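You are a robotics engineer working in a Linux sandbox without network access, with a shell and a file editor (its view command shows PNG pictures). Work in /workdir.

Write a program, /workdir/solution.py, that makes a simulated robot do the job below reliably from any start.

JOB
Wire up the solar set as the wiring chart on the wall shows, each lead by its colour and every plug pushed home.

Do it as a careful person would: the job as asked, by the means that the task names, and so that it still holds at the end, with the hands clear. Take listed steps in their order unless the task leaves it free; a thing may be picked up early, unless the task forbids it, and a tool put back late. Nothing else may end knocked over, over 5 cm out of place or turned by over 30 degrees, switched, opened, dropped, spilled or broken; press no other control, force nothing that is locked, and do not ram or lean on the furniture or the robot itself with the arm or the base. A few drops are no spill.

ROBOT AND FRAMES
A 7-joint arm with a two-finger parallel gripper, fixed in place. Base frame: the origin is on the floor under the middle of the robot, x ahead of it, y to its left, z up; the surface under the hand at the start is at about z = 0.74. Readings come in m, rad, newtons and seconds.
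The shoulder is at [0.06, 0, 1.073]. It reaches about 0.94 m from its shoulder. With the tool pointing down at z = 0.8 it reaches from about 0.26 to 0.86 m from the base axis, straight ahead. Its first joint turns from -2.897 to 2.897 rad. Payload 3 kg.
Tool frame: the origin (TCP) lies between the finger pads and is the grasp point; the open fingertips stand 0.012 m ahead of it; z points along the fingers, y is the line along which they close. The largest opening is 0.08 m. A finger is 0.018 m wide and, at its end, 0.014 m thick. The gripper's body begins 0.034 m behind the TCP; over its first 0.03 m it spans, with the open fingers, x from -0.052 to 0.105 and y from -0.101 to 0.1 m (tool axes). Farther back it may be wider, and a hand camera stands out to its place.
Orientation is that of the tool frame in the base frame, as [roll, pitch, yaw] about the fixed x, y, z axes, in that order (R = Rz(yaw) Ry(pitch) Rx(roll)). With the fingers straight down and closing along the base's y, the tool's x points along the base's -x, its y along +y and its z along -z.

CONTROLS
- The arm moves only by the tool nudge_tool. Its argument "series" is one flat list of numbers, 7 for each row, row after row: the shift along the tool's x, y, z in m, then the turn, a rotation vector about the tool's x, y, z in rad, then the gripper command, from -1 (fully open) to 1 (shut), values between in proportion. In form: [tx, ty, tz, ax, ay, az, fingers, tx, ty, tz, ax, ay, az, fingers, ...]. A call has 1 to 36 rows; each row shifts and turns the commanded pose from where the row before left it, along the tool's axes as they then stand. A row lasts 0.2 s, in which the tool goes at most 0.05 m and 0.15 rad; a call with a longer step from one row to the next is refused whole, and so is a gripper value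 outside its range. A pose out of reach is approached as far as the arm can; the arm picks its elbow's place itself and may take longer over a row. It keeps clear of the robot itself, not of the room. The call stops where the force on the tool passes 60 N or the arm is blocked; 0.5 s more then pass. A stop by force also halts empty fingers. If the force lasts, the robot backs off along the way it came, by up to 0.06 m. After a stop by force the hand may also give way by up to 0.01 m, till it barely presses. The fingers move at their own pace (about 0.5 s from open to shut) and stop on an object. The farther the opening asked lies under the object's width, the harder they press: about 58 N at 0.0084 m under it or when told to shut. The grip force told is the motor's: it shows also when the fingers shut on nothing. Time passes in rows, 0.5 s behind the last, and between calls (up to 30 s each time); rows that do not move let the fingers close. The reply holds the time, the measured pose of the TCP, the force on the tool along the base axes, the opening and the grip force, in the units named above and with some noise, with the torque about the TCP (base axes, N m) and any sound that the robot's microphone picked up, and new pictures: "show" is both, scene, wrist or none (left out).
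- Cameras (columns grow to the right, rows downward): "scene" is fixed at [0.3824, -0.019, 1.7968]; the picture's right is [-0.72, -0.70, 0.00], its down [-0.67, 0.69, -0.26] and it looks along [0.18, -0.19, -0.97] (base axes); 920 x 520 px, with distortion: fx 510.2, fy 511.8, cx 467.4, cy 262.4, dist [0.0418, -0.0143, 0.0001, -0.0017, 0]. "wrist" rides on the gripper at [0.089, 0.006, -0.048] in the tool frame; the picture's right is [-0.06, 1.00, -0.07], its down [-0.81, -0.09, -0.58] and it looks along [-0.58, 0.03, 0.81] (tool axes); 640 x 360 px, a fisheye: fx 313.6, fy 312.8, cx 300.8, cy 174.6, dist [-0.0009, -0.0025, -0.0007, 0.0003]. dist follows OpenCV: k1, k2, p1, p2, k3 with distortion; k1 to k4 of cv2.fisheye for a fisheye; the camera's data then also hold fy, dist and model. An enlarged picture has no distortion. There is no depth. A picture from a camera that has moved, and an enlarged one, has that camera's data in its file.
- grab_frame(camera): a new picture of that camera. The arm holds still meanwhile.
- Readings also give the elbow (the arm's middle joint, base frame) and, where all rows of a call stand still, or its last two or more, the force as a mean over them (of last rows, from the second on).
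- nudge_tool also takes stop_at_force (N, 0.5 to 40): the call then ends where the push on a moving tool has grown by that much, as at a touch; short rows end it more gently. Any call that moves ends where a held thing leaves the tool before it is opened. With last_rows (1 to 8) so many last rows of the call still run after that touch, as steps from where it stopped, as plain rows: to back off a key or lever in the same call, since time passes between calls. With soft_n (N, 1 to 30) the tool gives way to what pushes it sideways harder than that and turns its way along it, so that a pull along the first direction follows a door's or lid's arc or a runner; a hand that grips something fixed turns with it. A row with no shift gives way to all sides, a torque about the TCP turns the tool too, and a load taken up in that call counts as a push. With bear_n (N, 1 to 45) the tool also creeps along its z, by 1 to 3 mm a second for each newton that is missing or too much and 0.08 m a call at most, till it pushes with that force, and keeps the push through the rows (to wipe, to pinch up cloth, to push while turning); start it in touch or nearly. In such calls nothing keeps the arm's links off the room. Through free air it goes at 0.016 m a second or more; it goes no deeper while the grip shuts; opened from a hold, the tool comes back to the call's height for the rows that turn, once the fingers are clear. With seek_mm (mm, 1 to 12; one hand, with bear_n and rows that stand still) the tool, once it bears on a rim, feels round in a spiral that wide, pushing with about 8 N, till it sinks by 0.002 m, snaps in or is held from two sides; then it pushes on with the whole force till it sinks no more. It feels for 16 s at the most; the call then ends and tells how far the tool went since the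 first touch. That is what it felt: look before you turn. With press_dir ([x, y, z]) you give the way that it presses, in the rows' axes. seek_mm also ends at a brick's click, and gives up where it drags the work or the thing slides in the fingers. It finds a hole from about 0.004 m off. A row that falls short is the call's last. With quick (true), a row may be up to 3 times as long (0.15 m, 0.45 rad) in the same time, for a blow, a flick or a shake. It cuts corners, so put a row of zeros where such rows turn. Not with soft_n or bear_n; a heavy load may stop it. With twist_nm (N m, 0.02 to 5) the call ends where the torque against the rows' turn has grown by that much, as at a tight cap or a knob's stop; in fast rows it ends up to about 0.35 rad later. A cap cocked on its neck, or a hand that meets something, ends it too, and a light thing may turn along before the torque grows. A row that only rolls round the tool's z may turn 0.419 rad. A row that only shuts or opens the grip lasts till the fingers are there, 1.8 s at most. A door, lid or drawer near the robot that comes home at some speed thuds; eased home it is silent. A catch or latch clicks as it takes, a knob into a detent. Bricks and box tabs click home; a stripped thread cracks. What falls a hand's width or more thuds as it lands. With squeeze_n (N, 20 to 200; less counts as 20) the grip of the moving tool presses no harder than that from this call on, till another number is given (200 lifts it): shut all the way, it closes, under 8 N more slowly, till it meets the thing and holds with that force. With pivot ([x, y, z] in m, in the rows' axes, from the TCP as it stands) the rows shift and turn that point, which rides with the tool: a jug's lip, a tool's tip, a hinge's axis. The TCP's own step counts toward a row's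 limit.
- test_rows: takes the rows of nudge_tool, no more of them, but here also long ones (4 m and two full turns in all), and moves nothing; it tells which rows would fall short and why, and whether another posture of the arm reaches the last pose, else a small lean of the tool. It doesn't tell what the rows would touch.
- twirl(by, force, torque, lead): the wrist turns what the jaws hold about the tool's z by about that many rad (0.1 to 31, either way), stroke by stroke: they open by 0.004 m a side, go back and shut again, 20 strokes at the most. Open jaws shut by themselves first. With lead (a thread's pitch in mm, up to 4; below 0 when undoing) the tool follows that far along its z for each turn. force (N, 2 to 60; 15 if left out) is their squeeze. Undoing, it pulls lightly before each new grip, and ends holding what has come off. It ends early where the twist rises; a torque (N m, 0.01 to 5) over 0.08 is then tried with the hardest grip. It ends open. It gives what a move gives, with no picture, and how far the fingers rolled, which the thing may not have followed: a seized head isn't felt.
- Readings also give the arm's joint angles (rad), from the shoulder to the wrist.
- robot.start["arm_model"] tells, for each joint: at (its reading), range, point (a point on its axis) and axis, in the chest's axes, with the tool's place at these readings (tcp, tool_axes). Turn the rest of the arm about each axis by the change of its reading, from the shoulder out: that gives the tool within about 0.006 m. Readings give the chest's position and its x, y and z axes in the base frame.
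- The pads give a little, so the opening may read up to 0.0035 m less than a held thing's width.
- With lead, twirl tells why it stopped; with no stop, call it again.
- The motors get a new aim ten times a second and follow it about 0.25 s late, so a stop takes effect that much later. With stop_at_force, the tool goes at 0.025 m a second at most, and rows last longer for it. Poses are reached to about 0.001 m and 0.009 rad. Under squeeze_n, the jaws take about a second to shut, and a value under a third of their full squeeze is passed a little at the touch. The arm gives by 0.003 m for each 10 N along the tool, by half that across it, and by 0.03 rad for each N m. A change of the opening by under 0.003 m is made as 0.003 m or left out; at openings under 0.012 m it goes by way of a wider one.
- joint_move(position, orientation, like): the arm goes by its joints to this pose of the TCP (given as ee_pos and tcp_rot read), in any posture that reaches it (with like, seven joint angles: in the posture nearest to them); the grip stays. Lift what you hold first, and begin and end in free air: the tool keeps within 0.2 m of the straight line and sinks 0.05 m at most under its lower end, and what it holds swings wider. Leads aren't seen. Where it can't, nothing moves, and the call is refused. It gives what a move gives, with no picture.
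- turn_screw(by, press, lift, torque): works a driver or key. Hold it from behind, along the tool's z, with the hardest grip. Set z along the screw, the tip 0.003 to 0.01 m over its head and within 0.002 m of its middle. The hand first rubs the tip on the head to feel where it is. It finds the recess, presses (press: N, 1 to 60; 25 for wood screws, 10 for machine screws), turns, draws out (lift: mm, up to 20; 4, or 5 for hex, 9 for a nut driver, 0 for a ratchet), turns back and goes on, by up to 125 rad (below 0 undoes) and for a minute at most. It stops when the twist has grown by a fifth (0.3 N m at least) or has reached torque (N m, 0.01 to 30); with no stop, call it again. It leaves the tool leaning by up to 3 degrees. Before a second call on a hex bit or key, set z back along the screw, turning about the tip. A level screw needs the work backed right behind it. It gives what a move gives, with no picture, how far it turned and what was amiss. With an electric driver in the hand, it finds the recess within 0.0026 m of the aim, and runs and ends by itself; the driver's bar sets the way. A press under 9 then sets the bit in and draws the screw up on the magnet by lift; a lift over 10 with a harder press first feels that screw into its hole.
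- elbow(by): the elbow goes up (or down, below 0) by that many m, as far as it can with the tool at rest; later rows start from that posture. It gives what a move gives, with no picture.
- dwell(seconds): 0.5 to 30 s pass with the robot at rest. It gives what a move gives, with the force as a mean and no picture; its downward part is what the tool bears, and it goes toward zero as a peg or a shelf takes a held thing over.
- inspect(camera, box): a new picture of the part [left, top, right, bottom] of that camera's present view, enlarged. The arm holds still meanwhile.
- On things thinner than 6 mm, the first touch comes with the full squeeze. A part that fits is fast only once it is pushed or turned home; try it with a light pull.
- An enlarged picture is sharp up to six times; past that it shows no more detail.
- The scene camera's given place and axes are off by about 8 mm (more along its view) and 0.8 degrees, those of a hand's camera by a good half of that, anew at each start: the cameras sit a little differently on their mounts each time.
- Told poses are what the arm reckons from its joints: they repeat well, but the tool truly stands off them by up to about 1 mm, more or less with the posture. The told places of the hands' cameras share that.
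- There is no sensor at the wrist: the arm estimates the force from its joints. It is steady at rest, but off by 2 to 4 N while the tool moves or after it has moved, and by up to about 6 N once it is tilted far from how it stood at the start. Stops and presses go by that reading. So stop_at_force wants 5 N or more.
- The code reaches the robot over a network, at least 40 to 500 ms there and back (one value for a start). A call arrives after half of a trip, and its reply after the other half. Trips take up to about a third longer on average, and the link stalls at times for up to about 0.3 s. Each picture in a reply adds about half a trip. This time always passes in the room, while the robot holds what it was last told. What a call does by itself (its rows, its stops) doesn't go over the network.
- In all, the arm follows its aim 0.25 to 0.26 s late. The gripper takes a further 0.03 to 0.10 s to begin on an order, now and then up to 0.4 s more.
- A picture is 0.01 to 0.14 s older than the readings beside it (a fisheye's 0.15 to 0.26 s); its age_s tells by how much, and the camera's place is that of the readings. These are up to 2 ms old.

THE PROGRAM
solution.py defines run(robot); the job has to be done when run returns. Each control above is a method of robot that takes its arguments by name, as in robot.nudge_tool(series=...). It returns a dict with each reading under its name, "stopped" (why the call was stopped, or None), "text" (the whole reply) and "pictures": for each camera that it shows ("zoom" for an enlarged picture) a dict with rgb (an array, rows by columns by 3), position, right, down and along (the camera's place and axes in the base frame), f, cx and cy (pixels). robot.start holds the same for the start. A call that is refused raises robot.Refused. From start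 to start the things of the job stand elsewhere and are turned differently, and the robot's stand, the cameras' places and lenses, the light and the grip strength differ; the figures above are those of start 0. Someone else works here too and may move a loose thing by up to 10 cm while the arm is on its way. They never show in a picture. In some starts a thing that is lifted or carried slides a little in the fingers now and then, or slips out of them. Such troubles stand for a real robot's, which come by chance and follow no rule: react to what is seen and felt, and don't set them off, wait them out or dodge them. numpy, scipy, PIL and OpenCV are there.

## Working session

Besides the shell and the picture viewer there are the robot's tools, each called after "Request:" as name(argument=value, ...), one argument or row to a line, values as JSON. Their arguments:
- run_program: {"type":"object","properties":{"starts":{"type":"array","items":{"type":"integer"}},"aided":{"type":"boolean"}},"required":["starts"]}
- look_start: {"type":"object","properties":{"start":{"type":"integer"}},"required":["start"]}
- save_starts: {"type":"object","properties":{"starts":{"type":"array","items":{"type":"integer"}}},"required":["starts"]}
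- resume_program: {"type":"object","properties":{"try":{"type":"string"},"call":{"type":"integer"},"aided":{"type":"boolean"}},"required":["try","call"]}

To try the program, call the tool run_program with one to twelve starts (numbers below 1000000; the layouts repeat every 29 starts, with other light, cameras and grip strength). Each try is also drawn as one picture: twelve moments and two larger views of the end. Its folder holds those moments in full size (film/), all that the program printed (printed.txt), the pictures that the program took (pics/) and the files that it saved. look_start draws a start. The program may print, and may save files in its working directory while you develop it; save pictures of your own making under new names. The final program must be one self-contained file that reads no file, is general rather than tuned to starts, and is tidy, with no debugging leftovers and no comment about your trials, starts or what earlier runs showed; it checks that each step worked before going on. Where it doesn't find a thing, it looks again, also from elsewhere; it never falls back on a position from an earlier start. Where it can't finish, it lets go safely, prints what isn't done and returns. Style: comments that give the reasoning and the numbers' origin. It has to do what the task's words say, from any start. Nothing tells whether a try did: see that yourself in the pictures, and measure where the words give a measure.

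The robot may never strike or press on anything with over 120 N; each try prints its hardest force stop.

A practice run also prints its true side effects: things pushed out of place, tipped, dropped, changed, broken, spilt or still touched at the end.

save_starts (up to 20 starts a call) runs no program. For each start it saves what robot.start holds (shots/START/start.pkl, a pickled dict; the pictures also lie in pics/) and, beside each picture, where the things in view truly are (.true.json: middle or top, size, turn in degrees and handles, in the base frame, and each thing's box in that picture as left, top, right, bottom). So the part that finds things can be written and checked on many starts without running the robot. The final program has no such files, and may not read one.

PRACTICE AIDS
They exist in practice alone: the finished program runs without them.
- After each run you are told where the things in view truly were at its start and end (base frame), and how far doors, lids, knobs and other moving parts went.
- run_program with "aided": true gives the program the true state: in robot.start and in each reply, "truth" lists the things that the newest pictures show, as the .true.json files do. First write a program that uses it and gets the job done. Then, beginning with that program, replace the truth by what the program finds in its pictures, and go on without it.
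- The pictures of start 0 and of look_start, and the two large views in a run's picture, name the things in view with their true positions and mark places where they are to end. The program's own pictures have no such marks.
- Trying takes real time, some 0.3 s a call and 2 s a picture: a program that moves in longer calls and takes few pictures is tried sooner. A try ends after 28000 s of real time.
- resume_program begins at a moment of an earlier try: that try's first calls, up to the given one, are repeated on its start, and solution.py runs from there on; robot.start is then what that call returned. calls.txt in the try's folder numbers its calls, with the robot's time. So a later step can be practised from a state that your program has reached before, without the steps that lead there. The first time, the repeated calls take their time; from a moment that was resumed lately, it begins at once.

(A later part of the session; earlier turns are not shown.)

View /workdir/tmp/m.jpg

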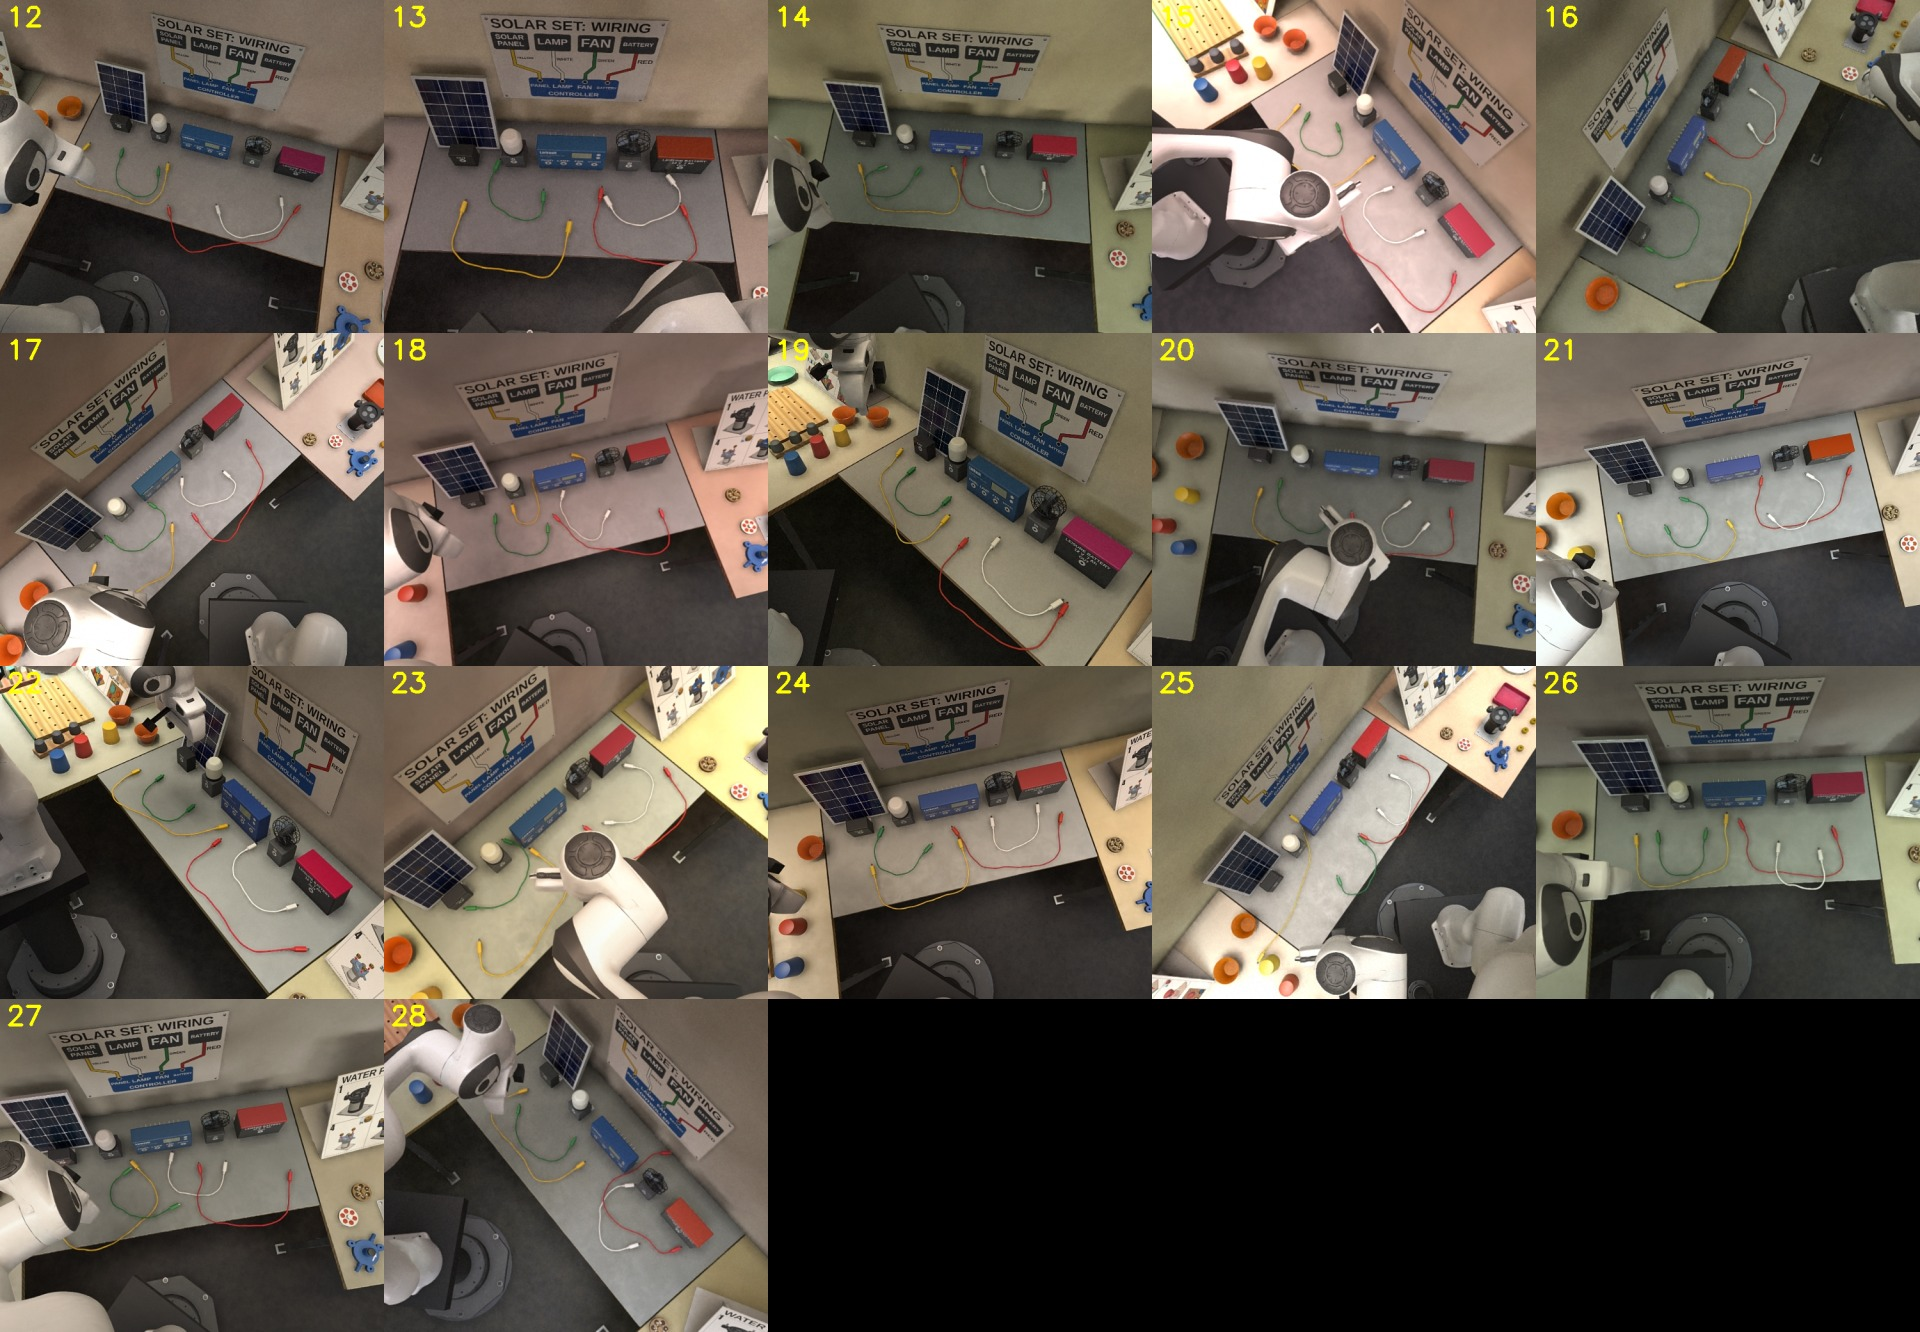

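```bash
mkdir -p /workdir/dev && cd /workdir/dev && cat > lib0.py <<'EOF'
import numpy as np, cv2
from scipy.spatial.transform import Rotation as Rot

def unit(v):
    v=np.asarray(v,float); return v/np.linalg.norm(v,axis=-1,keepdims=True)

class View:
    def __init__(s,p):
        s.rgb=p.get('rgb'); s.pos=np.array(p['position'],float)
        R=np.array([p['right'],p['down'],p['along']],float).T
        u,_,vt=np.linalg.svd(R); s.R=u@vt
        s.fx=p['f']; s.fy=p.get('fy') or p['f']; s.cx=p['cx']; s.cy=p['cy']
        s.model=p.get('model'); s.dist=np.array(p['dist'],float) if p.get('dist') is not None else None
    def project(s,P):
        q=(np.asarray(P,float)-s.pos)@s.R
        x,y,z=q[...,0],q[...,1],q[...,2]
        if s.model=='fisheye':
            r=np.hypot(x,y)+1e-12; t=np.arctan2(r,z); k=s.dist; t2=t*t
            d=t*(1+t2*(k[0]+t2*(k[1]+t2*(k[2]+t2*k[3])))); a,b=x/r*d,y/r*d
        else:
            z=np.maximum(z,1e-6); a,b=x/z,y/z
            if s.dist is not None:
                k1,k2,p1,p2,k3=s.dist; r2=a*a+b*b; g=1+r2*(k1+r2*(k2+r2*k3))
                a,b=a*g+2*p1*a*b+p2*(r2+2*a*a), b*g+p1*(r2+2*b*b)+2*p2*a*b
        return np.stack([a*s.fx+s.cx,b*s.fy+s.cy],-1)
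    def ray(s,uv):
        uv=np.asarray(uv,float); a=(uv[...,0]-s.cx)/s.fx; b=(uv[...,1]-s.cy)/s.fy
        if s.model=='fisheye':
            d=np.hypot(a,b)+1e-12; t=d.copy(); k=s.dist
            for _ in range(8):
                t2=t*t; t=d/(1+t2*(k[0]+t2*(k[1]+t2*(k[2]+t2*k[3]))))
            q=np.stack([a/d*np.sin(t),b/d*np.sin(t),np.cos(t)],-1)
        else:
            x,y=a,b
            if s.dist is not None:
                k1,k2,p1,p2,k3=s.dist
                for _ in range(10):
                    r2=x*x+y*y; g=1+r2*(k1+r2*(k2+r2*k3))
                    x,y=(a-2*p1*x*y-p2*(r2+2*x*x))/g,(b-p1*(r2+2*y*y)-2*p2*x*y)/g
            q=unit(np.stack([x,y,np.ones_like(x)],-1))
        return q@s.R.T
    def on_plane(s,uv,p0,n=(0,0,1)):
        if np.isscalar(p0): p0=np.array([0,0,p0])
        d=s.ray(uv); n=np.asarray(n,float)
        return s.pos+d*(((p0-s.pos)@n)/(d@n))[...,None]

class Arm:
    def __init__(s,robot):
        s.robot=robot; s.grip=-1.; s.take(robot.start)
    def take(s,r):
        s.r=r
        if 'ee_pos' in r:
            s.p=np.array(r['ee_pos']); s.R=Rot.from_euler('xyz',r['tcp_rot']).as_matrix()
        return r
    def rows(s,way,step=0.04,turn=0.13):
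        p,R=s.p,s.R; out=[]
        for P,Q in way:
            rv=Rot.from_matrix(R.T@Q).as_rotvec(); d=np.asarray(P)-p
            n=max(1,int(np.ceil(max(np.linalg.norm(d)/step,np.linalg.norm(rv)/turn))))
            for i in range(n):
                out.append([*(R.T@d/n),*(rv/n),s.grip]); R=R@Rot.from_rotvec(rv/n).as_matrix()
            p=np.asarray(P)
        return out
    def move(s,*way,step=0.04,**kw):
        rows=s.rows(way,step)
        for i in range(0,len(rows),36):
            r=s.take(s.robot.nudge_tool(series=[float(x) for row in rows[i:i+36] for x in row],**kw))
            if r['stopped']: print('stopped',r['stopped']); break
        return r

def frame(head,tilt,cam_front):
    f=np.array([np.cos(head),np.sin(head),0]); u=np.array([0,0,1.])
    z=np.sin(tilt)*f-np.cos(tilt)*u; x=(np.cos(tilt)*f+np.sin(tilt)*u)*(1 if cam_front else -1)
    return np.stack([x,np.cross(z,x),z],1)
EOF
cat > ex1.py <<'EOF'
def run(robot):
    a=Arm(robot); D=np.radians
    print(robot.start.get('truth'))
    r=a.move(([0.45,-0.1,1.15],frame(0,0,0)))
    print(r['text'])
    # side profile of the hand
    z=np.array([0,-1.,0]); x=np.array([-1.,0,0])
    R=np.stack([x,np.cross(z,x),z],1)
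    r=a.move(([0.45,-0.25,1.3],R),show='both'); print(r['text'])
    v=View(r['pictures']['scene']); c=v.project(a.p-a.R[:,2]*0.07+a.R[:,0]*0.02)
    r=robot.inspect(camera='scene',box=[int(c[0]-140),int(c[1]-140),int(c[0]+140),int(c[1]+140)]); print(r['text'], {k:(v if k!='rgb' else v.shape) for k,v in r['pictures']['zoom'].items()})
    r=a.move(([0.45,-0.1,1.1],frame(0,0,0)))
    for y in (0.13,0.0,-0.15,-0.3,-0.42):
        r=a.move(([0.56,y,0.86],frame(0,D(30),0)),show='wrist'); print(r['text'])
        r=robot.inspect(camera='wrist',box=[170,40,430,300])
    r=a.move(([0.55,-0.085,0.80],frame(0,D(0),0)),show='wrist')
    v=View(r['pictures']['wrist']); c=v.project([0.582,-0.084,0.746])
    r=robot.inspect(camera='wrist',box=[int(c[0]-60),int(c[1]-60),int(c[0]+60),int(c[1]+60)]); print(r['text'], {k:(v if k!='rgb' else v.shape) for k,v in r['pictures']['zoom'].items()})
    print(r.get('truth'))
EOF
cat lib0.py ex1.py > ../solution.py
```

```text
(no output)
```

Request:
run_program(
  starts=[0],
  aided=true,
)

```text
start 0: the program ran to its end; ended at 20 s after 16 calls; force stops 0; side effects: none; picture: runs/004_start0/film.png
truly, at the start (base frame, m): yellow lead middle [0.425, 0.013, 0.742]; yellow plug middle [0.476, 0.2, 0.746], turned -97.0 degrees; yellow plug middle [0.582, -0.084, 0.746], turned -52.0 degrees; red lead middle [0.482, -0.335, 0.742]; red plug middle [0.512, -0.544, 0.746], turned -129.0 degrees; red plug middle [0.668, -0.255, 0.746], turned -113.0 degrees; white lead middle [0.545, -0.457, 0.742]; white plug middle [0.579, -0.343, 0.746], turned -74.0 degrees; white plug middle [0.637, -0.484, 0.746], turned -18.0 degrees; green lead middle [0.468, 0.002, 0.742]; green plug middle [0.534, -0.015, 0.746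], turned -20.0 degrees; green plug middle [0.529, 0.12, 0.746], turned -42.0 degrees
truly, at the end (base frame, m): yellow lead middle [0.425, 0.013, 0.742]; yellow plug middle [0.476, 0.2, 0.746], turned -97.0 degrees; yellow plug middle [0.582, -0.084, 0.746], turned -52.0 degrees; red lead middle [0.482, -0.335, 0.742]; red plug middle [0.512, -0.544, 0.746], turned -129.0 degrees; red plug middle [0.668, -0.255, 0.746], turned -113.0 degrees; white lead middle [0.545, -0.457, 0.742]; white plug middle [0.579, -0.343, 0.746], turned -74.0 degrees; white plug middle [0.637, -0.484, 0.746], turned -18.0 degrees; green lead middle [0.468, 0.002, 0.742]; green plug middle [0.534, -0.015, 0.746], turned -20.0 degrees; green plug middle [0.529, 0.12, 0.746], turned -42.0 degrees
 1.2261]
out of reach, approached as far as the arm can: row 3 (row 3: joint 5, 6, 7 at its end (1 is at the shoulder); short by 0.021 m and 0.017 rad)
joints allow a turn about the tool's z of: [0.175, -5.585]
chest position: [-0.0, -0.0, 1.0729]
chest axes: [[1.0, -0.0001, 0.0], [0.0001, 1.0, 0.0], [0.0, 0.0, 1.0]]
2.91 times; it has an f, cx and cy of its own {'position': array([ 0.4535, -0.2253,  0.8483]), 'right': array([0.0294, 0.9967, 0.0757]), 'down': array([ 0.6308, -0.0772,  0.772 ]), 'along': array([ 0.7753,  0.0251, -0.631 ]), 'f': 912.4, 'cx': -489.4, 'cy': 382.0, 'age_s': 0.235, 'rgb': (640, 640, 3)}
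[{'name': 'yellow lead', 'centre': [0.425, 0.013, 0.742], 'corners': [[0.369, 0.158, 0.742], [0.447, -0.13, 0.742], [0.564, -0.097, 0.746], [0.454, 0.202, 0.746]], 'top_z': 0.746}, {'name': 'yellow plug', 'centre': [0.476, 0.2, 0.746], 'size': [0.013, 0.013, 0.048], 'yaw': -97.0, 'tilt': 90, 'foot_top_z': [0.739, 0.752]}, {'name': 'yellow plug', 'centre': [0.582, -0.084, 0.746], 'size': [0.013, 0.013, 0.048], 'yaw': -52.0, 'tilt': 90, 'foot_top_z': [0.739, 0.752]}, {'name': 'red lead', 'centre': [0.482, -0.335, 0.742], 'corners': [[0.406, -0.447, 0.741], [0.495, -0.53, 0.746], [0.648, -0.246, 0.746], [0.523, -0.206, 0.742]], 'top_z': 0.746}, {'name': 'red plug', 'centre': [0.512, -0.544, 0.746], 'size': [0.013, 0.013, 0.048], 'yaw': -129.0, 'tilt': 90, 'foot_top_z': [0.739, 0.752]}, {'name': 'red plug', 'centre': [0.668, -0.255, 0.746], 'size': [0.013, 0.013, 0.048], 'yaw': -113.0, 'tilt': 90, 'foot_top_z': [0.739, 0.752]}, {'name': 'white lead', 'centre': [0.545, -0.457, 0.742], 'corners': [[0.505, -0.393, 0.741], [0.572, -0.529, 0.742], [0.627, -0.514, 0.745], [0.558, -0.349, 0.746]], 'top_z': 0.746}, {'name': 'white plug', 'centre': [0.579, -0.343, 0.746], 'size': [0.013, 0.013, 0.048], 'yaw': -74.0, 'tilt': 90, 'foot_top_z': [0.739, 0.752]}, {'name': 'white plug', 'centre': [0.637, -0.484, 0.746], 'size': [0.013, 0.013, 0.048], 'yaw': -18.0, 'tilt': 90, 'foot_top_z': [0.739, 0.753]}, {'name': 'green lead', 'centre': [0.468, 0.002, 0.742], 'corners': [[0.437, 0.049, 0.742], [0.46, -0.062, 0.742], [0.515, -0.062, 0.744], [0.514, 0.103, 0.746]], 'top_z': 0.746}, {'name': 'green plug', 'centre': [0.534, -0.015, 0.746], 'size': [0.013, 0.013, 0.048], 'yaw': -20.0, 'tilt': 90, 'foot_top_z': [0.739, 0.753]}, {'name': 'green plug', 'centre': [0.529, 0.12, 0.746], 'size': [0.013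, 0.013, 0.048], 'yaw': -42.0, 'tilt': 90, 'foot_top_z': [0.739, 0.752]}]
```

```bash
cd /workdir/runs/004_start0 && ls . pics film && cat calls.txt | cut -c1-200 && grep -v "^\[{\|chest" printed.txt | cut -c1-250 | head -40
```

```text
.:
calls.txt
film
film.png
pics
printed.txt
solution.py

film:
00_0s.png
01_0s.png
02_5s.png
03_5s.png
04_5s.png
05_11s.png
06_11s.png
07_16s.png
08_16s.png
09_16s.png
10_20s.png
11_20s.png

pics:
000_scene.json
000_scene.png
000_wrist.json
000_wrist.png
002_scene.json
002_scene.png
002_wrist.json
002_wrist.png
003_zoom.json
003_zoom.png
005_wrist.json
005_wrist.png
007_zoom.json
007_zoom.png
008_wrist.json
008_wrist.png
009_zoom.json
009_zoom.png
010_wrist.json
010_wrist.png
011_zoom.json
011_zoom.png
012_wrist.json
012_wrist.png
013_zoom.json
013_zoom.png
015_wrist.json
015_wrist.png
016_zoom.json
016_zoom.png
017_wrist.json
017_wrist.png
018_zoom.json
018_zoom.png
1 1.4 s nudge_tool
2 4.6 s nudge_tool
3 4.8 s inspect
4 8.2 s nudge_tool
5 11.1 s nudge_tool
6 11.2 s inspect
7 12.8 s nudge_tool
8 12.9 s inspect
9 14.4 s nudge_tool
10 14.6 s inspect
11 16.1 s nudge_tool
12 16.2 s inspect
13 17.8 s nudge_tool
14 18.0 s inspect
15 19.9 s nudge_tool
16 20.1 s inspect
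time_s: 1.4
ee_pos: [0.4496, -0.0998, 1.1501]
tcp_rot: [-3.141, 0.002, -3.141]
contact_force: [1.6, -1.4, -0.2]
torque: [0.23, 0.22, 0.07]
opening: 0.0799
grip_force: 0.1
joint angles: [-0.082, -0.501, -0.141, 2.36, -0.072, 1.276, -0.187]
elbow: [-0.0211, -0.0048, 1.3891]
joints allow a turn about the tool's z of: [2.443, -4.363]
time_s: 4.6
ee_pos: [0.4501, -0.2509, 1.3004]
tcp_rot: [-1.573, -0.002, -3.14]
contact_force: [0.5, 1.1, -3.0]
torque: [-0.42, 0.22, 0.12]
opening: 0.0799
grip_force: 0.0
joint angles: [-0.463, -0.517, 0.25, 2.428, -1.543, 1.297, 0.363]
elbow: [-0.0079, 0.057, 1.3871]
joints allow a turn about the tool's z of: [1.571, -4.014]
1.86 times; it has an f, cx and cy of its own {'position': array([ 0.3824, -0.019 ,  1.7968]), 'right': array([-0.7183, -0.6957,  0.    ]), 'down': array([-0.6721,  0.694 , -0.2581]), 'along': array([ 0.1795, -0.1854, -0.9661]), 'f': 949.1, 'cx': 318
time_s: 11.1
ee_pos: [0.5612, 0.1299, 0.8605]
tcp_rot: [3.14, 0.529, 3.138]
contact_force: [0.9, 0.7, 0.1]
torque: [-0.21, 0.3, -0.02]
opening: 0.0799
grip_force: 0.1
joint angles: [0.075, 0.291, 0.04, 2.344, -1.866, 0.07, 1.962]
elbow: [0.229, 0.0161, 1.3521]
joints allow a turn about the tool's z of: [0.175, -6.283]
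time_s: 12.8
ee_pos: [0.5601, 0.0002, 0.8591]
tcp_rot: [-3.14, 0.522, -3.138]
contact_force: [1.2, 0.7, 1.8]
torque: [-0.15, 0.19, -0.17]
opening: 0.0799
grip_force: 0.0
joint angles: [-0.517, 0.323, 0.342, 2.323, -2.194, -0.002, 1.972]
elbow: [0.2249, -0.062, 1.348]
```

View /workdir/runs/004_start0/film.png

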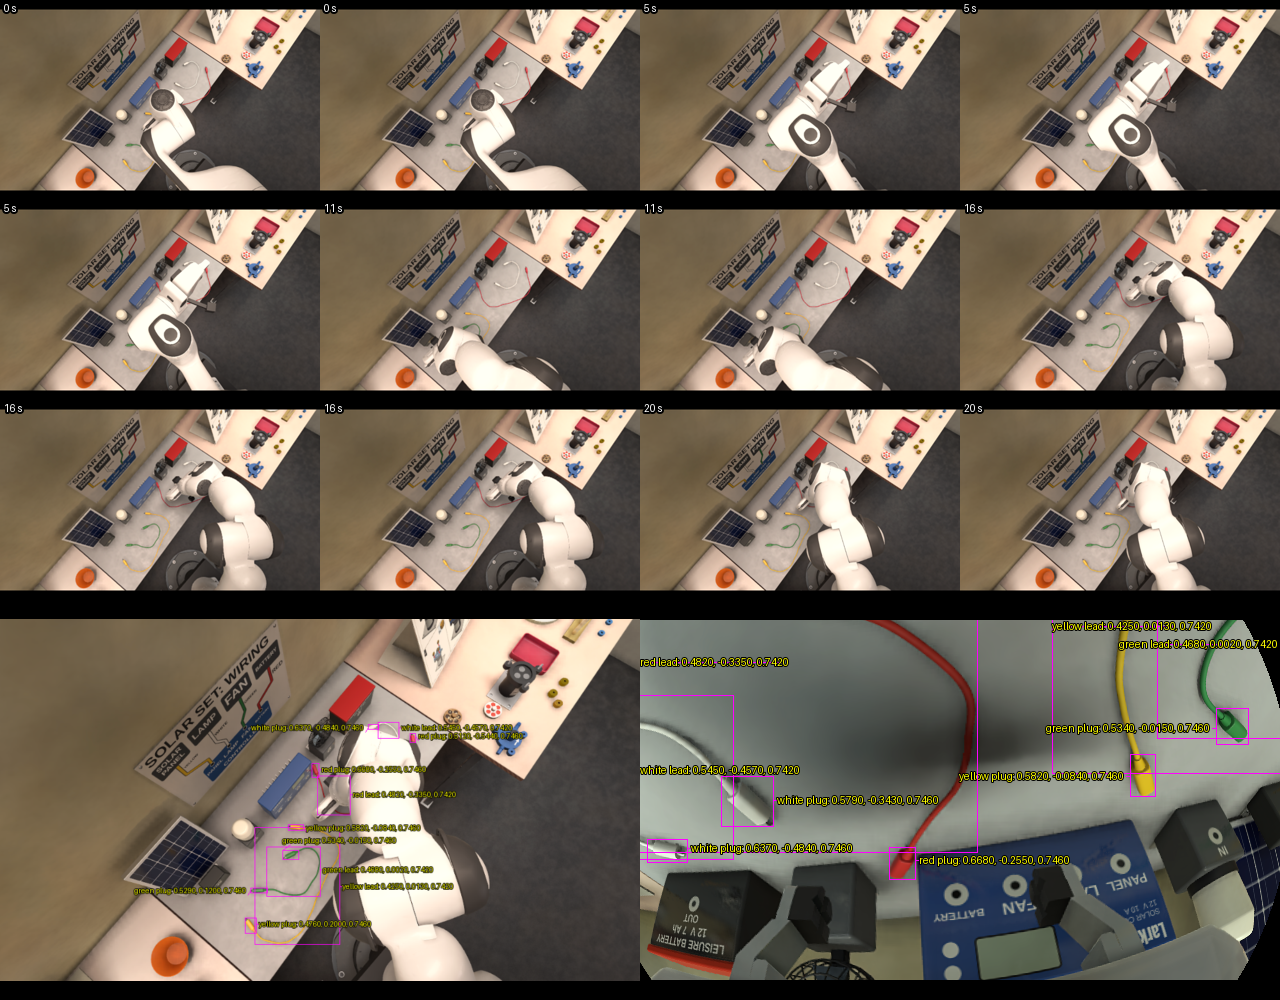

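```bash
cd /workdir && cat > dev/mont.py <<'EOF'
import sys,cv2,numpy as np
# mont.py out cols cellw files...   (suffix :r rotates 180)
out,cols,w=sys.argv[1],int(sys.argv[2]),int(sys.argv[3])
ims=[]
for f in sys.argv[4:]:
    r=f.endswith(':r'); f=f[:-2] if r else f
    im=cv2.imread(f)
    if r: im=im[::-1,::-1].copy()
    im=cv2.resize(im,(w,int(im.shape[0]*w/im.shape[1])),interpolation=cv2.INTER_AREA if w<im.shape[1] else cv2.INTER_CUBIC)
    cv2.putText(im,f.split('/')[-1][:-4],(4,16),0,.55,(0,255,255),1)
    ims.append(im)
rows=[]
for i in range(0,len(ims),cols):
    s=ims[i:i+cols]; h=max(x.shape[0] for x in s)
    s=[np.pad(x,((0,h-x.shape[0]),(0,0),(0,0))) for x in s]+[np.zeros((h,w,3),np.uint8)]*(cols-len(s))
    rows.append(np.hstack(s))
cv2.imwrite(out,np.vstack(rows))
EOF
cd runs/004_start0/pics; python3 /workdir/dev/mont.py /workdir/tmp/m.jpg 3 600 003_zoom.png 007_zoom.png:r 009_zoom.png:r 011_zoom.png:r 013_zoom.png:r 016_zoom.png:r 005_wrist.png:r 010_wrist.png:r 012_wrist.png:r
```

```text
(no output)
```

View /workdir/tmp/m.jpg

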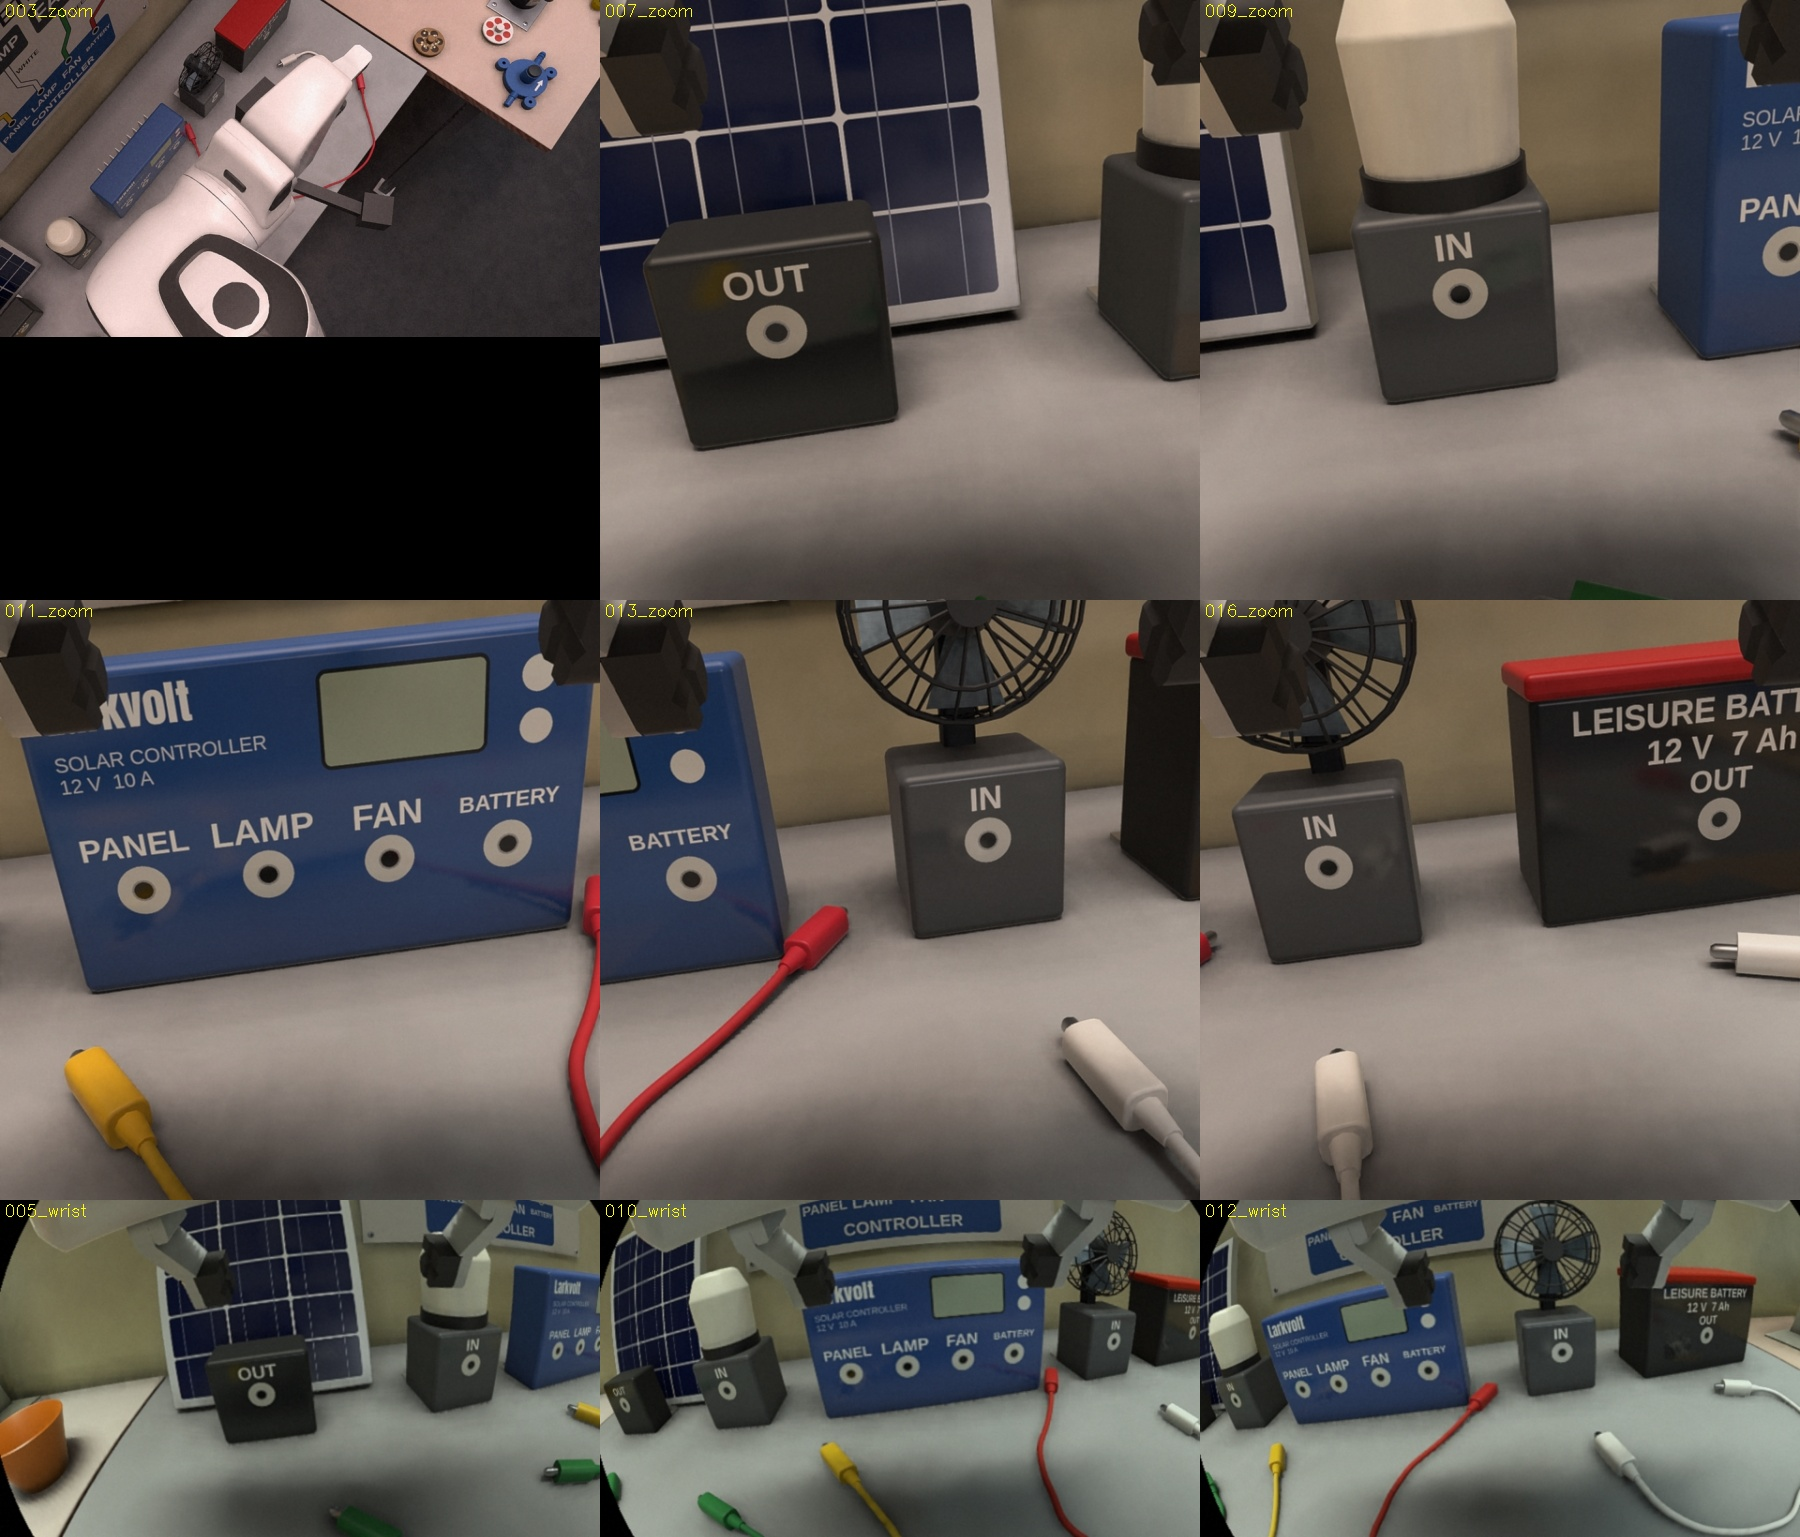

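```bash
cd /workdir/dev && cat > util.py <<'EOF'
import json,glob,pickle,sys,os
import numpy as np, cv2
np.set_printoptions(precision=4,suppress=True,linewidth=170)
def loadp(f):
    f=f.replace('.png','').replace('.json','')
    p=json.load(open(f+'.json')); p['rgb']=cv2.imread(f+'.png')[:,:,::-1].copy(); return p
EOF
python3 - <<'EOF'
from util import *; from lib0 import *
d='/workdir/runs/004_start0/pics/'
V={n:View(loadp(d+f'{n:03d}_zoom')) for n in (7,9,11,13,16)}
print(open(d+'007_zoom.json').read(), V[7].rgb.shape)
def px(n,x,y): # montage coords -> pixel
    s=V[n].rgb.shape[0]; return np.array([s-1-(x%600)*s/600,s-1-(y%600)*s/600])
def tri(*obs):
    A=np.zeros((3,3));b=np.zeros(3)
    for n,x,y in obs:
        r=V[n].ray(px(n,x,y)); M=np.eye(3)-np.outer(r,r); A+=M;b+=M@V[n].pos
    return np.linalg.solve(A,b)
print('batt sock',tri((11,507,843),(13,691,879)),'fan',tri((13,988,840),(16,1328,867)))
z=0.7392
def face(n,a,b,pts):
    A=V[n].on_plane(px(n,*a),z);B=V[n].on_plane(px(n,*b),z); u=unit(B-A); nn=np.cross(u,[0,0,1])
    print('face',A,B,np.linalg.norm(B-A),np.degrees(np.arctan2(-nn[1],-nn[0])))
    for k,p in pts.items():
        P=V[n].on_plane(px(n,*p),A,nn); print('  ',k,P,round((P-A)@u,4),round(P[2]-z,4))
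face(11,(92,992),(568,929),dict(s1=(144,890),s2=(268,874),s3=(389,858),s4=(507,843),ringl=(243,874),ringr=(294,874),top=(300,652)))
face(7,(694,450),(897,419),dict(s=(776,332),top=(760,248)))
face(9,(1388,404),(1557,381),dict(s=(1460,293),top=(1460,218)))
face(13,(917,938),(1062,920),dict(s=(988,840),top=(985,772),fanmid=(965,603),fanl=(838,603)))
face(16,(1545,927),(1799,894),dict(s=(1719,819),top=(1650,655)))
EOF
cd ../runs/004_start0/pics; python3 /workdir/dev/mont.py /workdir/tmp/m.jpg 1 1400 003_zoom.png; python3 -c "
import cv2;print(cv2.imread('003_zoom.png').shape)"
```

```text
{"position": [0.4599, 0.1358, 0.856], "right": [0.0112, 0.9956, 0.093], "down": [0.4081, -0.0894, 0.9086], "along": [0.9128, 0.0278, -0.4073], "f": 677.3, "cx": 322.1, "cy": 332.7, "age_s": 0.231} (640, 640, 3)
batt sock [ 0.6713 -0.2139  0.77  ] fan [ 0.684  -0.3238  0.7702]
face [ 0.6435 -0.0646  0.7392] [ 0.6601 -0.2339  0.7392] 0.17006939159874562 5.59961027380771
   s1 [ 0.6459 -0.0889  0.7747] 0.0244 0.0355
   s2 [ 0.6498 -0.1292  0.7749] 0.0649 0.0357
   s3 [ 0.6537 -0.1694  0.7753] 0.1053 0.0361
   s4 [ 0.6577 -0.2095  0.7755] 0.1456 0.0363
   ringl [ 0.649  -0.1211  0.776 ] 0.0568 0.0368
   ringr [ 0.6506 -0.1377  0.7738] 0.0734 0.0346
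   top [ 0.6514 -0.1455  0.842 ] 0.0813 0.1028
face [0.6152 0.2064 0.7392] [0.6222 0.1449 0.7392] 0.061904287074309346 6.50898111811416
   s [0.6187 0.1759 0.7747] 0.0307 0.0355
   top [0.6187 0.1759 0.8001] 0.0308 0.0609
face [0.6304 0.0499 0.7392] [ 0.636  -0.0053  0.7392] 0.055461520236115655 5.773149160033261
   s [0.6331 0.0226 0.7751] 0.0274 0.0359
   top [0.6334 0.02   0.7986] 0.0301 0.0594
face [ 0.6683 -0.2939  0.7392] [ 0.6725 -0.3493  0.7392] 0.05562683777389983 4.320918636477187
   s [ 0.6705 -0.3221  0.775 ] 0.0283 0.0358
   top [ 0.6705 -0.3218  0.7997] 0.0281 0.0605
   fanmid [ 0.6701 -0.3175  0.8526] 0.0237 0.1134
   fanl [ 0.6672 -0.2793  0.8561] -0.0146 0.1169
face [ 0.6803 -0.4046  0.7392] [ 0.6908 -0.5084  0.7392] 0.10436371948359448 5.7424104132024825
   s [ 0.6872 -0.473   0.7753] 0.0687 0.0361
   top [ 0.6845 -0.4455  0.8363] 0.0411 0.0971
(518, 920, 3)
```

View /workdir/tmp/m.jpg

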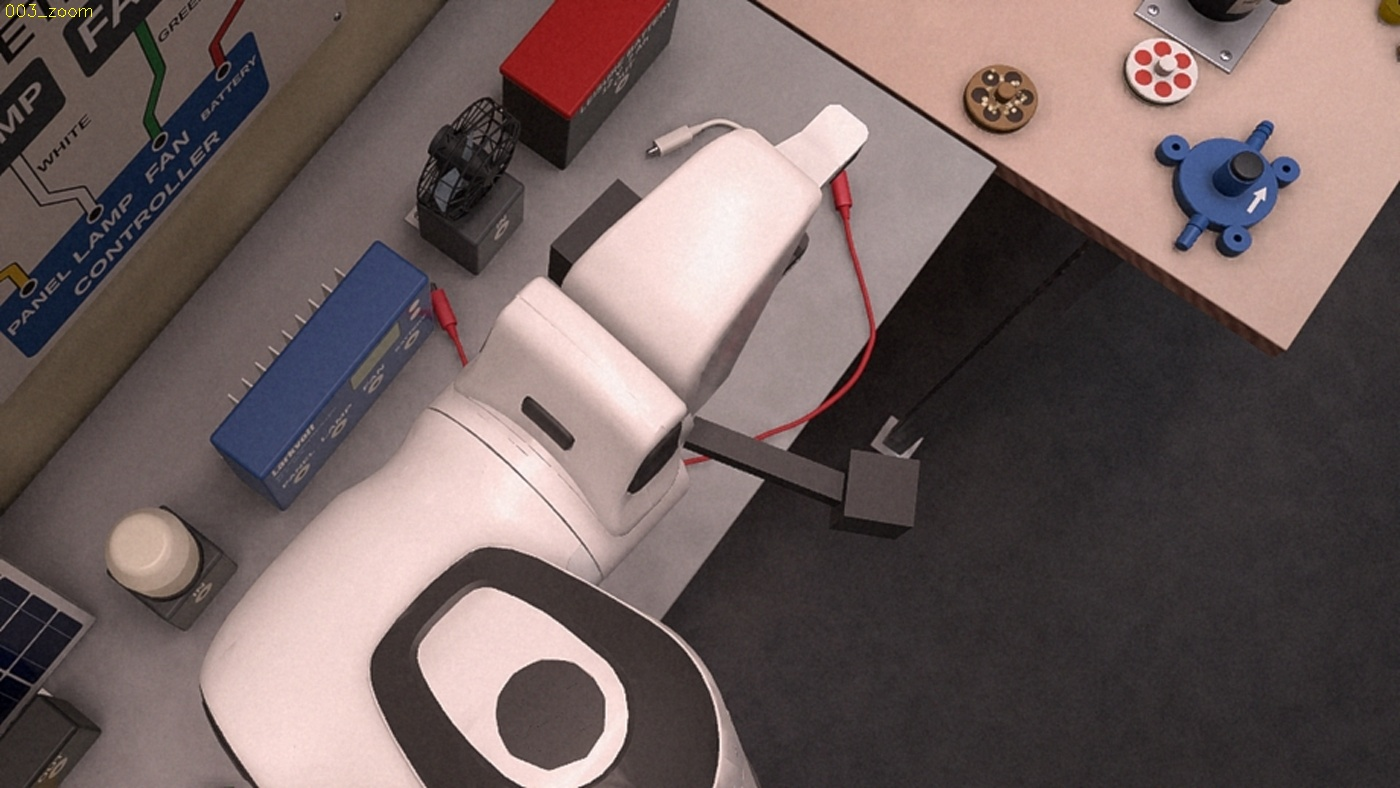

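```bash
cd /workdir/dev && cat > coarse.py <<'EOF'
from util import *; from lib0 import *
def plan_view(v,z,c,half,res):
    n=int(2*half/res); g=(np.arange(n)-n/2)*res
    X,Y=np.meshgrid(c[0]+g,c[1]+g)
    uv=v.project(np.dstack([X,Y,np.full_like(X,z)])).astype(np.float32)
    return cv2.remap(v.rgb,uv[...,0],uv[...,1],cv2.INTER_LINEAR),X,Y
def find_bench(v,z=0.74):
    res=0.004
    im,X,Y=plan_view(v,z+0.10,(0.2,0),1.1,res)
    hsv=cv2.cvtColor(im.astype(np.float32)/255,cv2.COLOR_RGB2HSV); h,s,val=hsv[...,0],hsv[...,1],hsv[...,2]
    blue=((h>185)&(h<260)&(s>0.3)&(val>0.2)).astype(np.float32)
    red=(((h>315)|(h<30))&(s>0.58)&(val>0.25)).astype(np.float32)
    best=(-9,)
    for a in np.radians(np.arange(-180,180,3)):
        f=np.array([np.cos(a),np.sin(a)]); l=np.array([-f[1],f[0]])
        g=np.arange(-32,33)*res; gx,gy=np.meshgrid(g,g); u=gx*f[0]+gy*f[1]; w=gx*l[0]+gy*l[1]
        def ker(L,W):
            i=(abs(w)<L/2)&(abs(u)<W/2); o=(abs(w)<L/2+0.03)&(abs(u)<W/2+0.04)&~((abs(w)<L/2+0.01)&(abs(u)<W/2+0.01))&(u>-W/2)
            return (i/i.sum()-o/o.sum()).astype(np.float32)
        B=cv2.filter2D(blue,-1,ker(.18,.055)); R=cv2.filter2D(red,-1,ker(.15,.065))
        sh=(-0.33*l+0.005*f)/res
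        R=cv2.warpAffine(R,np.float32([[1,0,-sh[0]],[0,1,-sh[1]]]),R.shape[::-1])
        S=B+R; k=np.unravel_index(S.argmax(),S.shape)
        if S[k]>best[0]: best=(S[k],a,np.array([X[k],Y[k]])-f*0.028)
    return best
if __name__=='__main__':
    out={}
    for i in range(29):
        d=pickle.load(open(f'/workdir/shots/{i}/start.pkl','rb')); v=View(d['pictures']['scene'])
        s,a,o=find_bench(v); f=np.array([np.cos(a),np.sin(a)]); l=np.array([-f[1],f[0]]); sh=np.array([.06,0])-o
        out[i]=(a,o)
        txt=''
        try:
            t=json.load(open(f'/workdir/shots/{i}/pics/000_scene.true.json'))['things']
            for x in t:
                if 'plug' in x['name']:
                    q=np.array(x['centre'][:2])-o; txt+=f" {x['name'][0]}({q@f*100:.0f},{q@l*100:.0f},{(x['yaw']+90-np.degrees(a)+180)%360-180:.0f})"
        except FileNotFoundError: pass
        print(i,f'{s:.2f} yaw {np.degrees(a):.0f} shoulder in bench ({sh@f:.2f},{sh@l:.2f}) far {max(np.linalg.norm(sh-l*y) for y in (.33,-.33)):.3f}',txt)
    pickle.dump(out,open('bench.pkl','wb'))
EOF
time python3 coarse.py
```

```text
0 1.82 yaw 6 shoulder in bench (-0.58,0.23) far 0.805  y(-14,38,-13) y(-7,9,32) r(-19,-36,-45) r(-0,-9,-29) w(-10,-17,10) w(-6,-31,66) g(-11,16,64) g(-10,30,42)
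1 1.87 yaw 93 shoulder in bench (-0.61,0.19) far 0.805  y(-13,39,-2) y(-8,5,27) r(-7,-33,-4) r(-5,-1,-5) w(-11,-7,-2) w(-17,-26,-21) g(-13,10,-28) g(-1,30,-5)
2 1.75 yaw 42 shoulder in bench (-0.73,0.07) far 0.833  y(-19,41,76) y(-10,6,76) r(-10,-34,-27) r(-3,-7,-18) w(-16,-9,7) w(-9,-25,3) g(-5,11,14) g(-6,30,26)
3 1.88 yaw 45 shoulder in bench (-0.70,0.05) far 0.796  y(-15,35,49) y(-13,-5,51) r(-11,-29,-48) r(-2,6,-16) w(-12,-19,22) w(-5,-29,56) g(-3,16,19) g(-6,28,-14)
4 1.92 yaw 6 shoulder in bench (-0.62,0.23) far 0.835  y(-18,33,5) y(-15,2,4) r(-13,-40,37) r(-12,-10,29) w(-23,-3,-6) w(-16,-19,-7) g(-1,7,7) g(-4,30,25)
5 1.81 yaw 6 shoulder in bench (-0.72,0.13) far 0.852  y(-15,35,-6) y(-12,5,19) r(-10,-33,-13) r(-4,-2,-2) w(-9,-8,21) w(-4,-28,17) g(-9,9,-18) g(-0,29,-11)
6 1.75 yaw 45 shoulder in bench (-0.68,0.17) far 0.844 
7 1.85 yaw 51 shoulder in bench (-0.66,0.12) far 0.796  y(-19,34,-4) y(-5,-1,-9) r(-1,-39,16) r(-2,-5,-15) w(-8,-14,50) w(-6,-26,65) g(-6,8,45) g(-14,22,32)
8 1.88 yaw 45 shoulder in bench (-0.75,0.14) far 0.880  y(-19,38,56) y(-10,1,22) r(-6,-35,-5) r(-11,-9,-10) w(-17,-15,56) w(-9,-31,29) g(-13,9,-34) g(-7,32,11)
9 1.90 yaw 39 shoulder in bench (-0.70,0.15) far 0.849  y(-6,29,12) y(-8,4,40) r(-16,-35,-21) r(-6,-3,-16) w(-11,-20,54) w(-4,-30,17) g(-18,7,8) g(-12,16,-18)
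10 1.80 yaw 42 shoulder in bench (-0.72,-0.00) far 0.790  y(-10,26,-18) y(-18,-3,28) r(-20,-30,-42) r(-9,-3,-7) w(-11,5,2) w(-13,-18,-44) g(-1,18,35) g(-10,35,39)
11 1.89 yaw 45 shoulder in bench (-0.74,0.16) far 0.883  y(-12,39,-42) y(-10,3,-62) r(-13,-34,-37) r(-6,5,-55) w(-4,-13,-23) w(-11,-27,-13) g(-9,16,62) g(-12,31,40)
12 1.73 yaw 3 shoulder in bench (-0.61,0.20) far 0.813  y(-8,42,-19) y(-7,10,8) r(-9,-37,-26) r(-22,4,29) w(-17,-11,31) w(-8,-32,18) g(-10,13,16) g(-6,28,6)
13 1.94 yaw 39 shoulder in bench (-0.66,0.13) far 0.804  y(-16,32,-8) y(-21,0,-8) r(-14,-34,20) r(-10,-9,-8) w(-12,-11,29) w(-4,-31,35) g(-12,8,1) g(-2,24,-16)
14 1.75 yaw 51 shoulder in bench (-0.64,0.06) far 0.754  y(-8,33,25) y(-6,-0,27) r(-4,-33,17) r(-2,-4,-4) w(-4,-10,20) w(-8,-32,-2) g(-7,13,-30) g(-7,26,-63)
15 1.80 yaw 90 shoulder in bench (-0.68,0.21) far 0.864  y(-13,36,16) y(-5,4,1) r(-9,-41,34) r(-23,-1,75) w(-7,-8,-19) w(-8,-25,-13) g(-6,20,70) g(-12,31,29)
16 1.80 yaw 51 shoulder in bench (-0.72,0.18) far 0.888  y(-16,43,39) y(-8,7,-9) r(-8,-41,-43) r(-3,-6,-15) w(-13,-16,-33) w(-8,-30,-12) g(-2,19,0) g(-2,38,0)
17 1.86 yaw 45 shoulder in bench (-0.65,0.09) far 0.776 
18 1.78 yaw 45 shoulder in bench (-0.65,0.20) far 0.842  y(-3,21,2) y(12,-8,61) r(-19,-32,2) r(-10,6,29) w(-2,1,-29) w(-14,-13,-44) g(-13,10,-12) g(-5,28,-11)
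19 1.90 yaw 42 shoulder in bench (-0.74,0.02) far 0.815  y(-9,37,25) y(-18,2,12) r(-15,-39,8) r(-20,-8,8) w(-13,-14,8) w(-16,-37,-13) g(-12,8,7) g(-12,27,10)
20 1.64 yaw 42 shoulder in bench (-0.61,0.12) far 0.760  y(-9,34,-15) y(-17,5,11) r(-10,-35,7) r(-14,0,13) w(-8,-19,-45) w(-15,-26,-37) g(-15,8,-22) g(-5,27,-5)
21 1.71 yaw 39 shoulder in bench (-0.62,0.10) far 0.752  y(-6,43,8) y(-15,5,26) r(-3,-39,-32) r(-2,-8,-20) w(-15,-9,35) w(-3,-25,48) g(-3,20,62) g(-13,27,19)
22 1.84 yaw 0 shoulder in bench (-0.61,0.22) far 0.820  y(-17,37,1) y(-7,-1,-18) r(-15,-46,-34) r(-12,-5,10) w(-4,-12,-2) w(-8,-35,-16) g(-11,12,14) g(-12,30,14)
23 1.84 yaw 45 shoulder in bench (-0.69,0.09) far 0.812  y(-14,39,-35) y(-3,9,10) r(-14,-42,-19) r(-10,-8,8) w(-13,-15,49) w(-3,-34,34) g(5,13,26) g(-3,34,48)
24 1.92 yaw 42 shoulder in bench (-0.67,0.17) far 0.839  y(-16,32,5) y(-13,0,6) r(-11,-38,-26) r(-8,1,25) w(-8,-13,-6) w(-6,-31,-12) g(-12,12,-52) g(-3,28,-31)
25 1.90 yaw 48 shoulder in bench (-0.64,0.03) far 0.733 
26 1.90 yaw 3 shoulder in bench (-0.58,0.19) far 0.780  y(-10,33,3) y(-4,2,-9) r(-12,-34,12) r(-7,-3,22) w(-16,-14,-11) w(-19,-28,4) g(-9,10,-13) g(-9,26,5)
27 1.88 yaw 45 shoulder in bench (-0.62,0.08) far 0.741 
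28 1.75 yaw 45 shoulder in bench (-0.68,0.10) far 0.802  y(-8,35,-18) y(-9,2,-3) r(-4,-37,-18) r(15,-12,-38) w(-1,-13,-35) w(-13,-28,-21) g(-6,10,21) g(-14,30,42)
real	0m59.054s
user	1m0.561s
sys	0m0.842s
```

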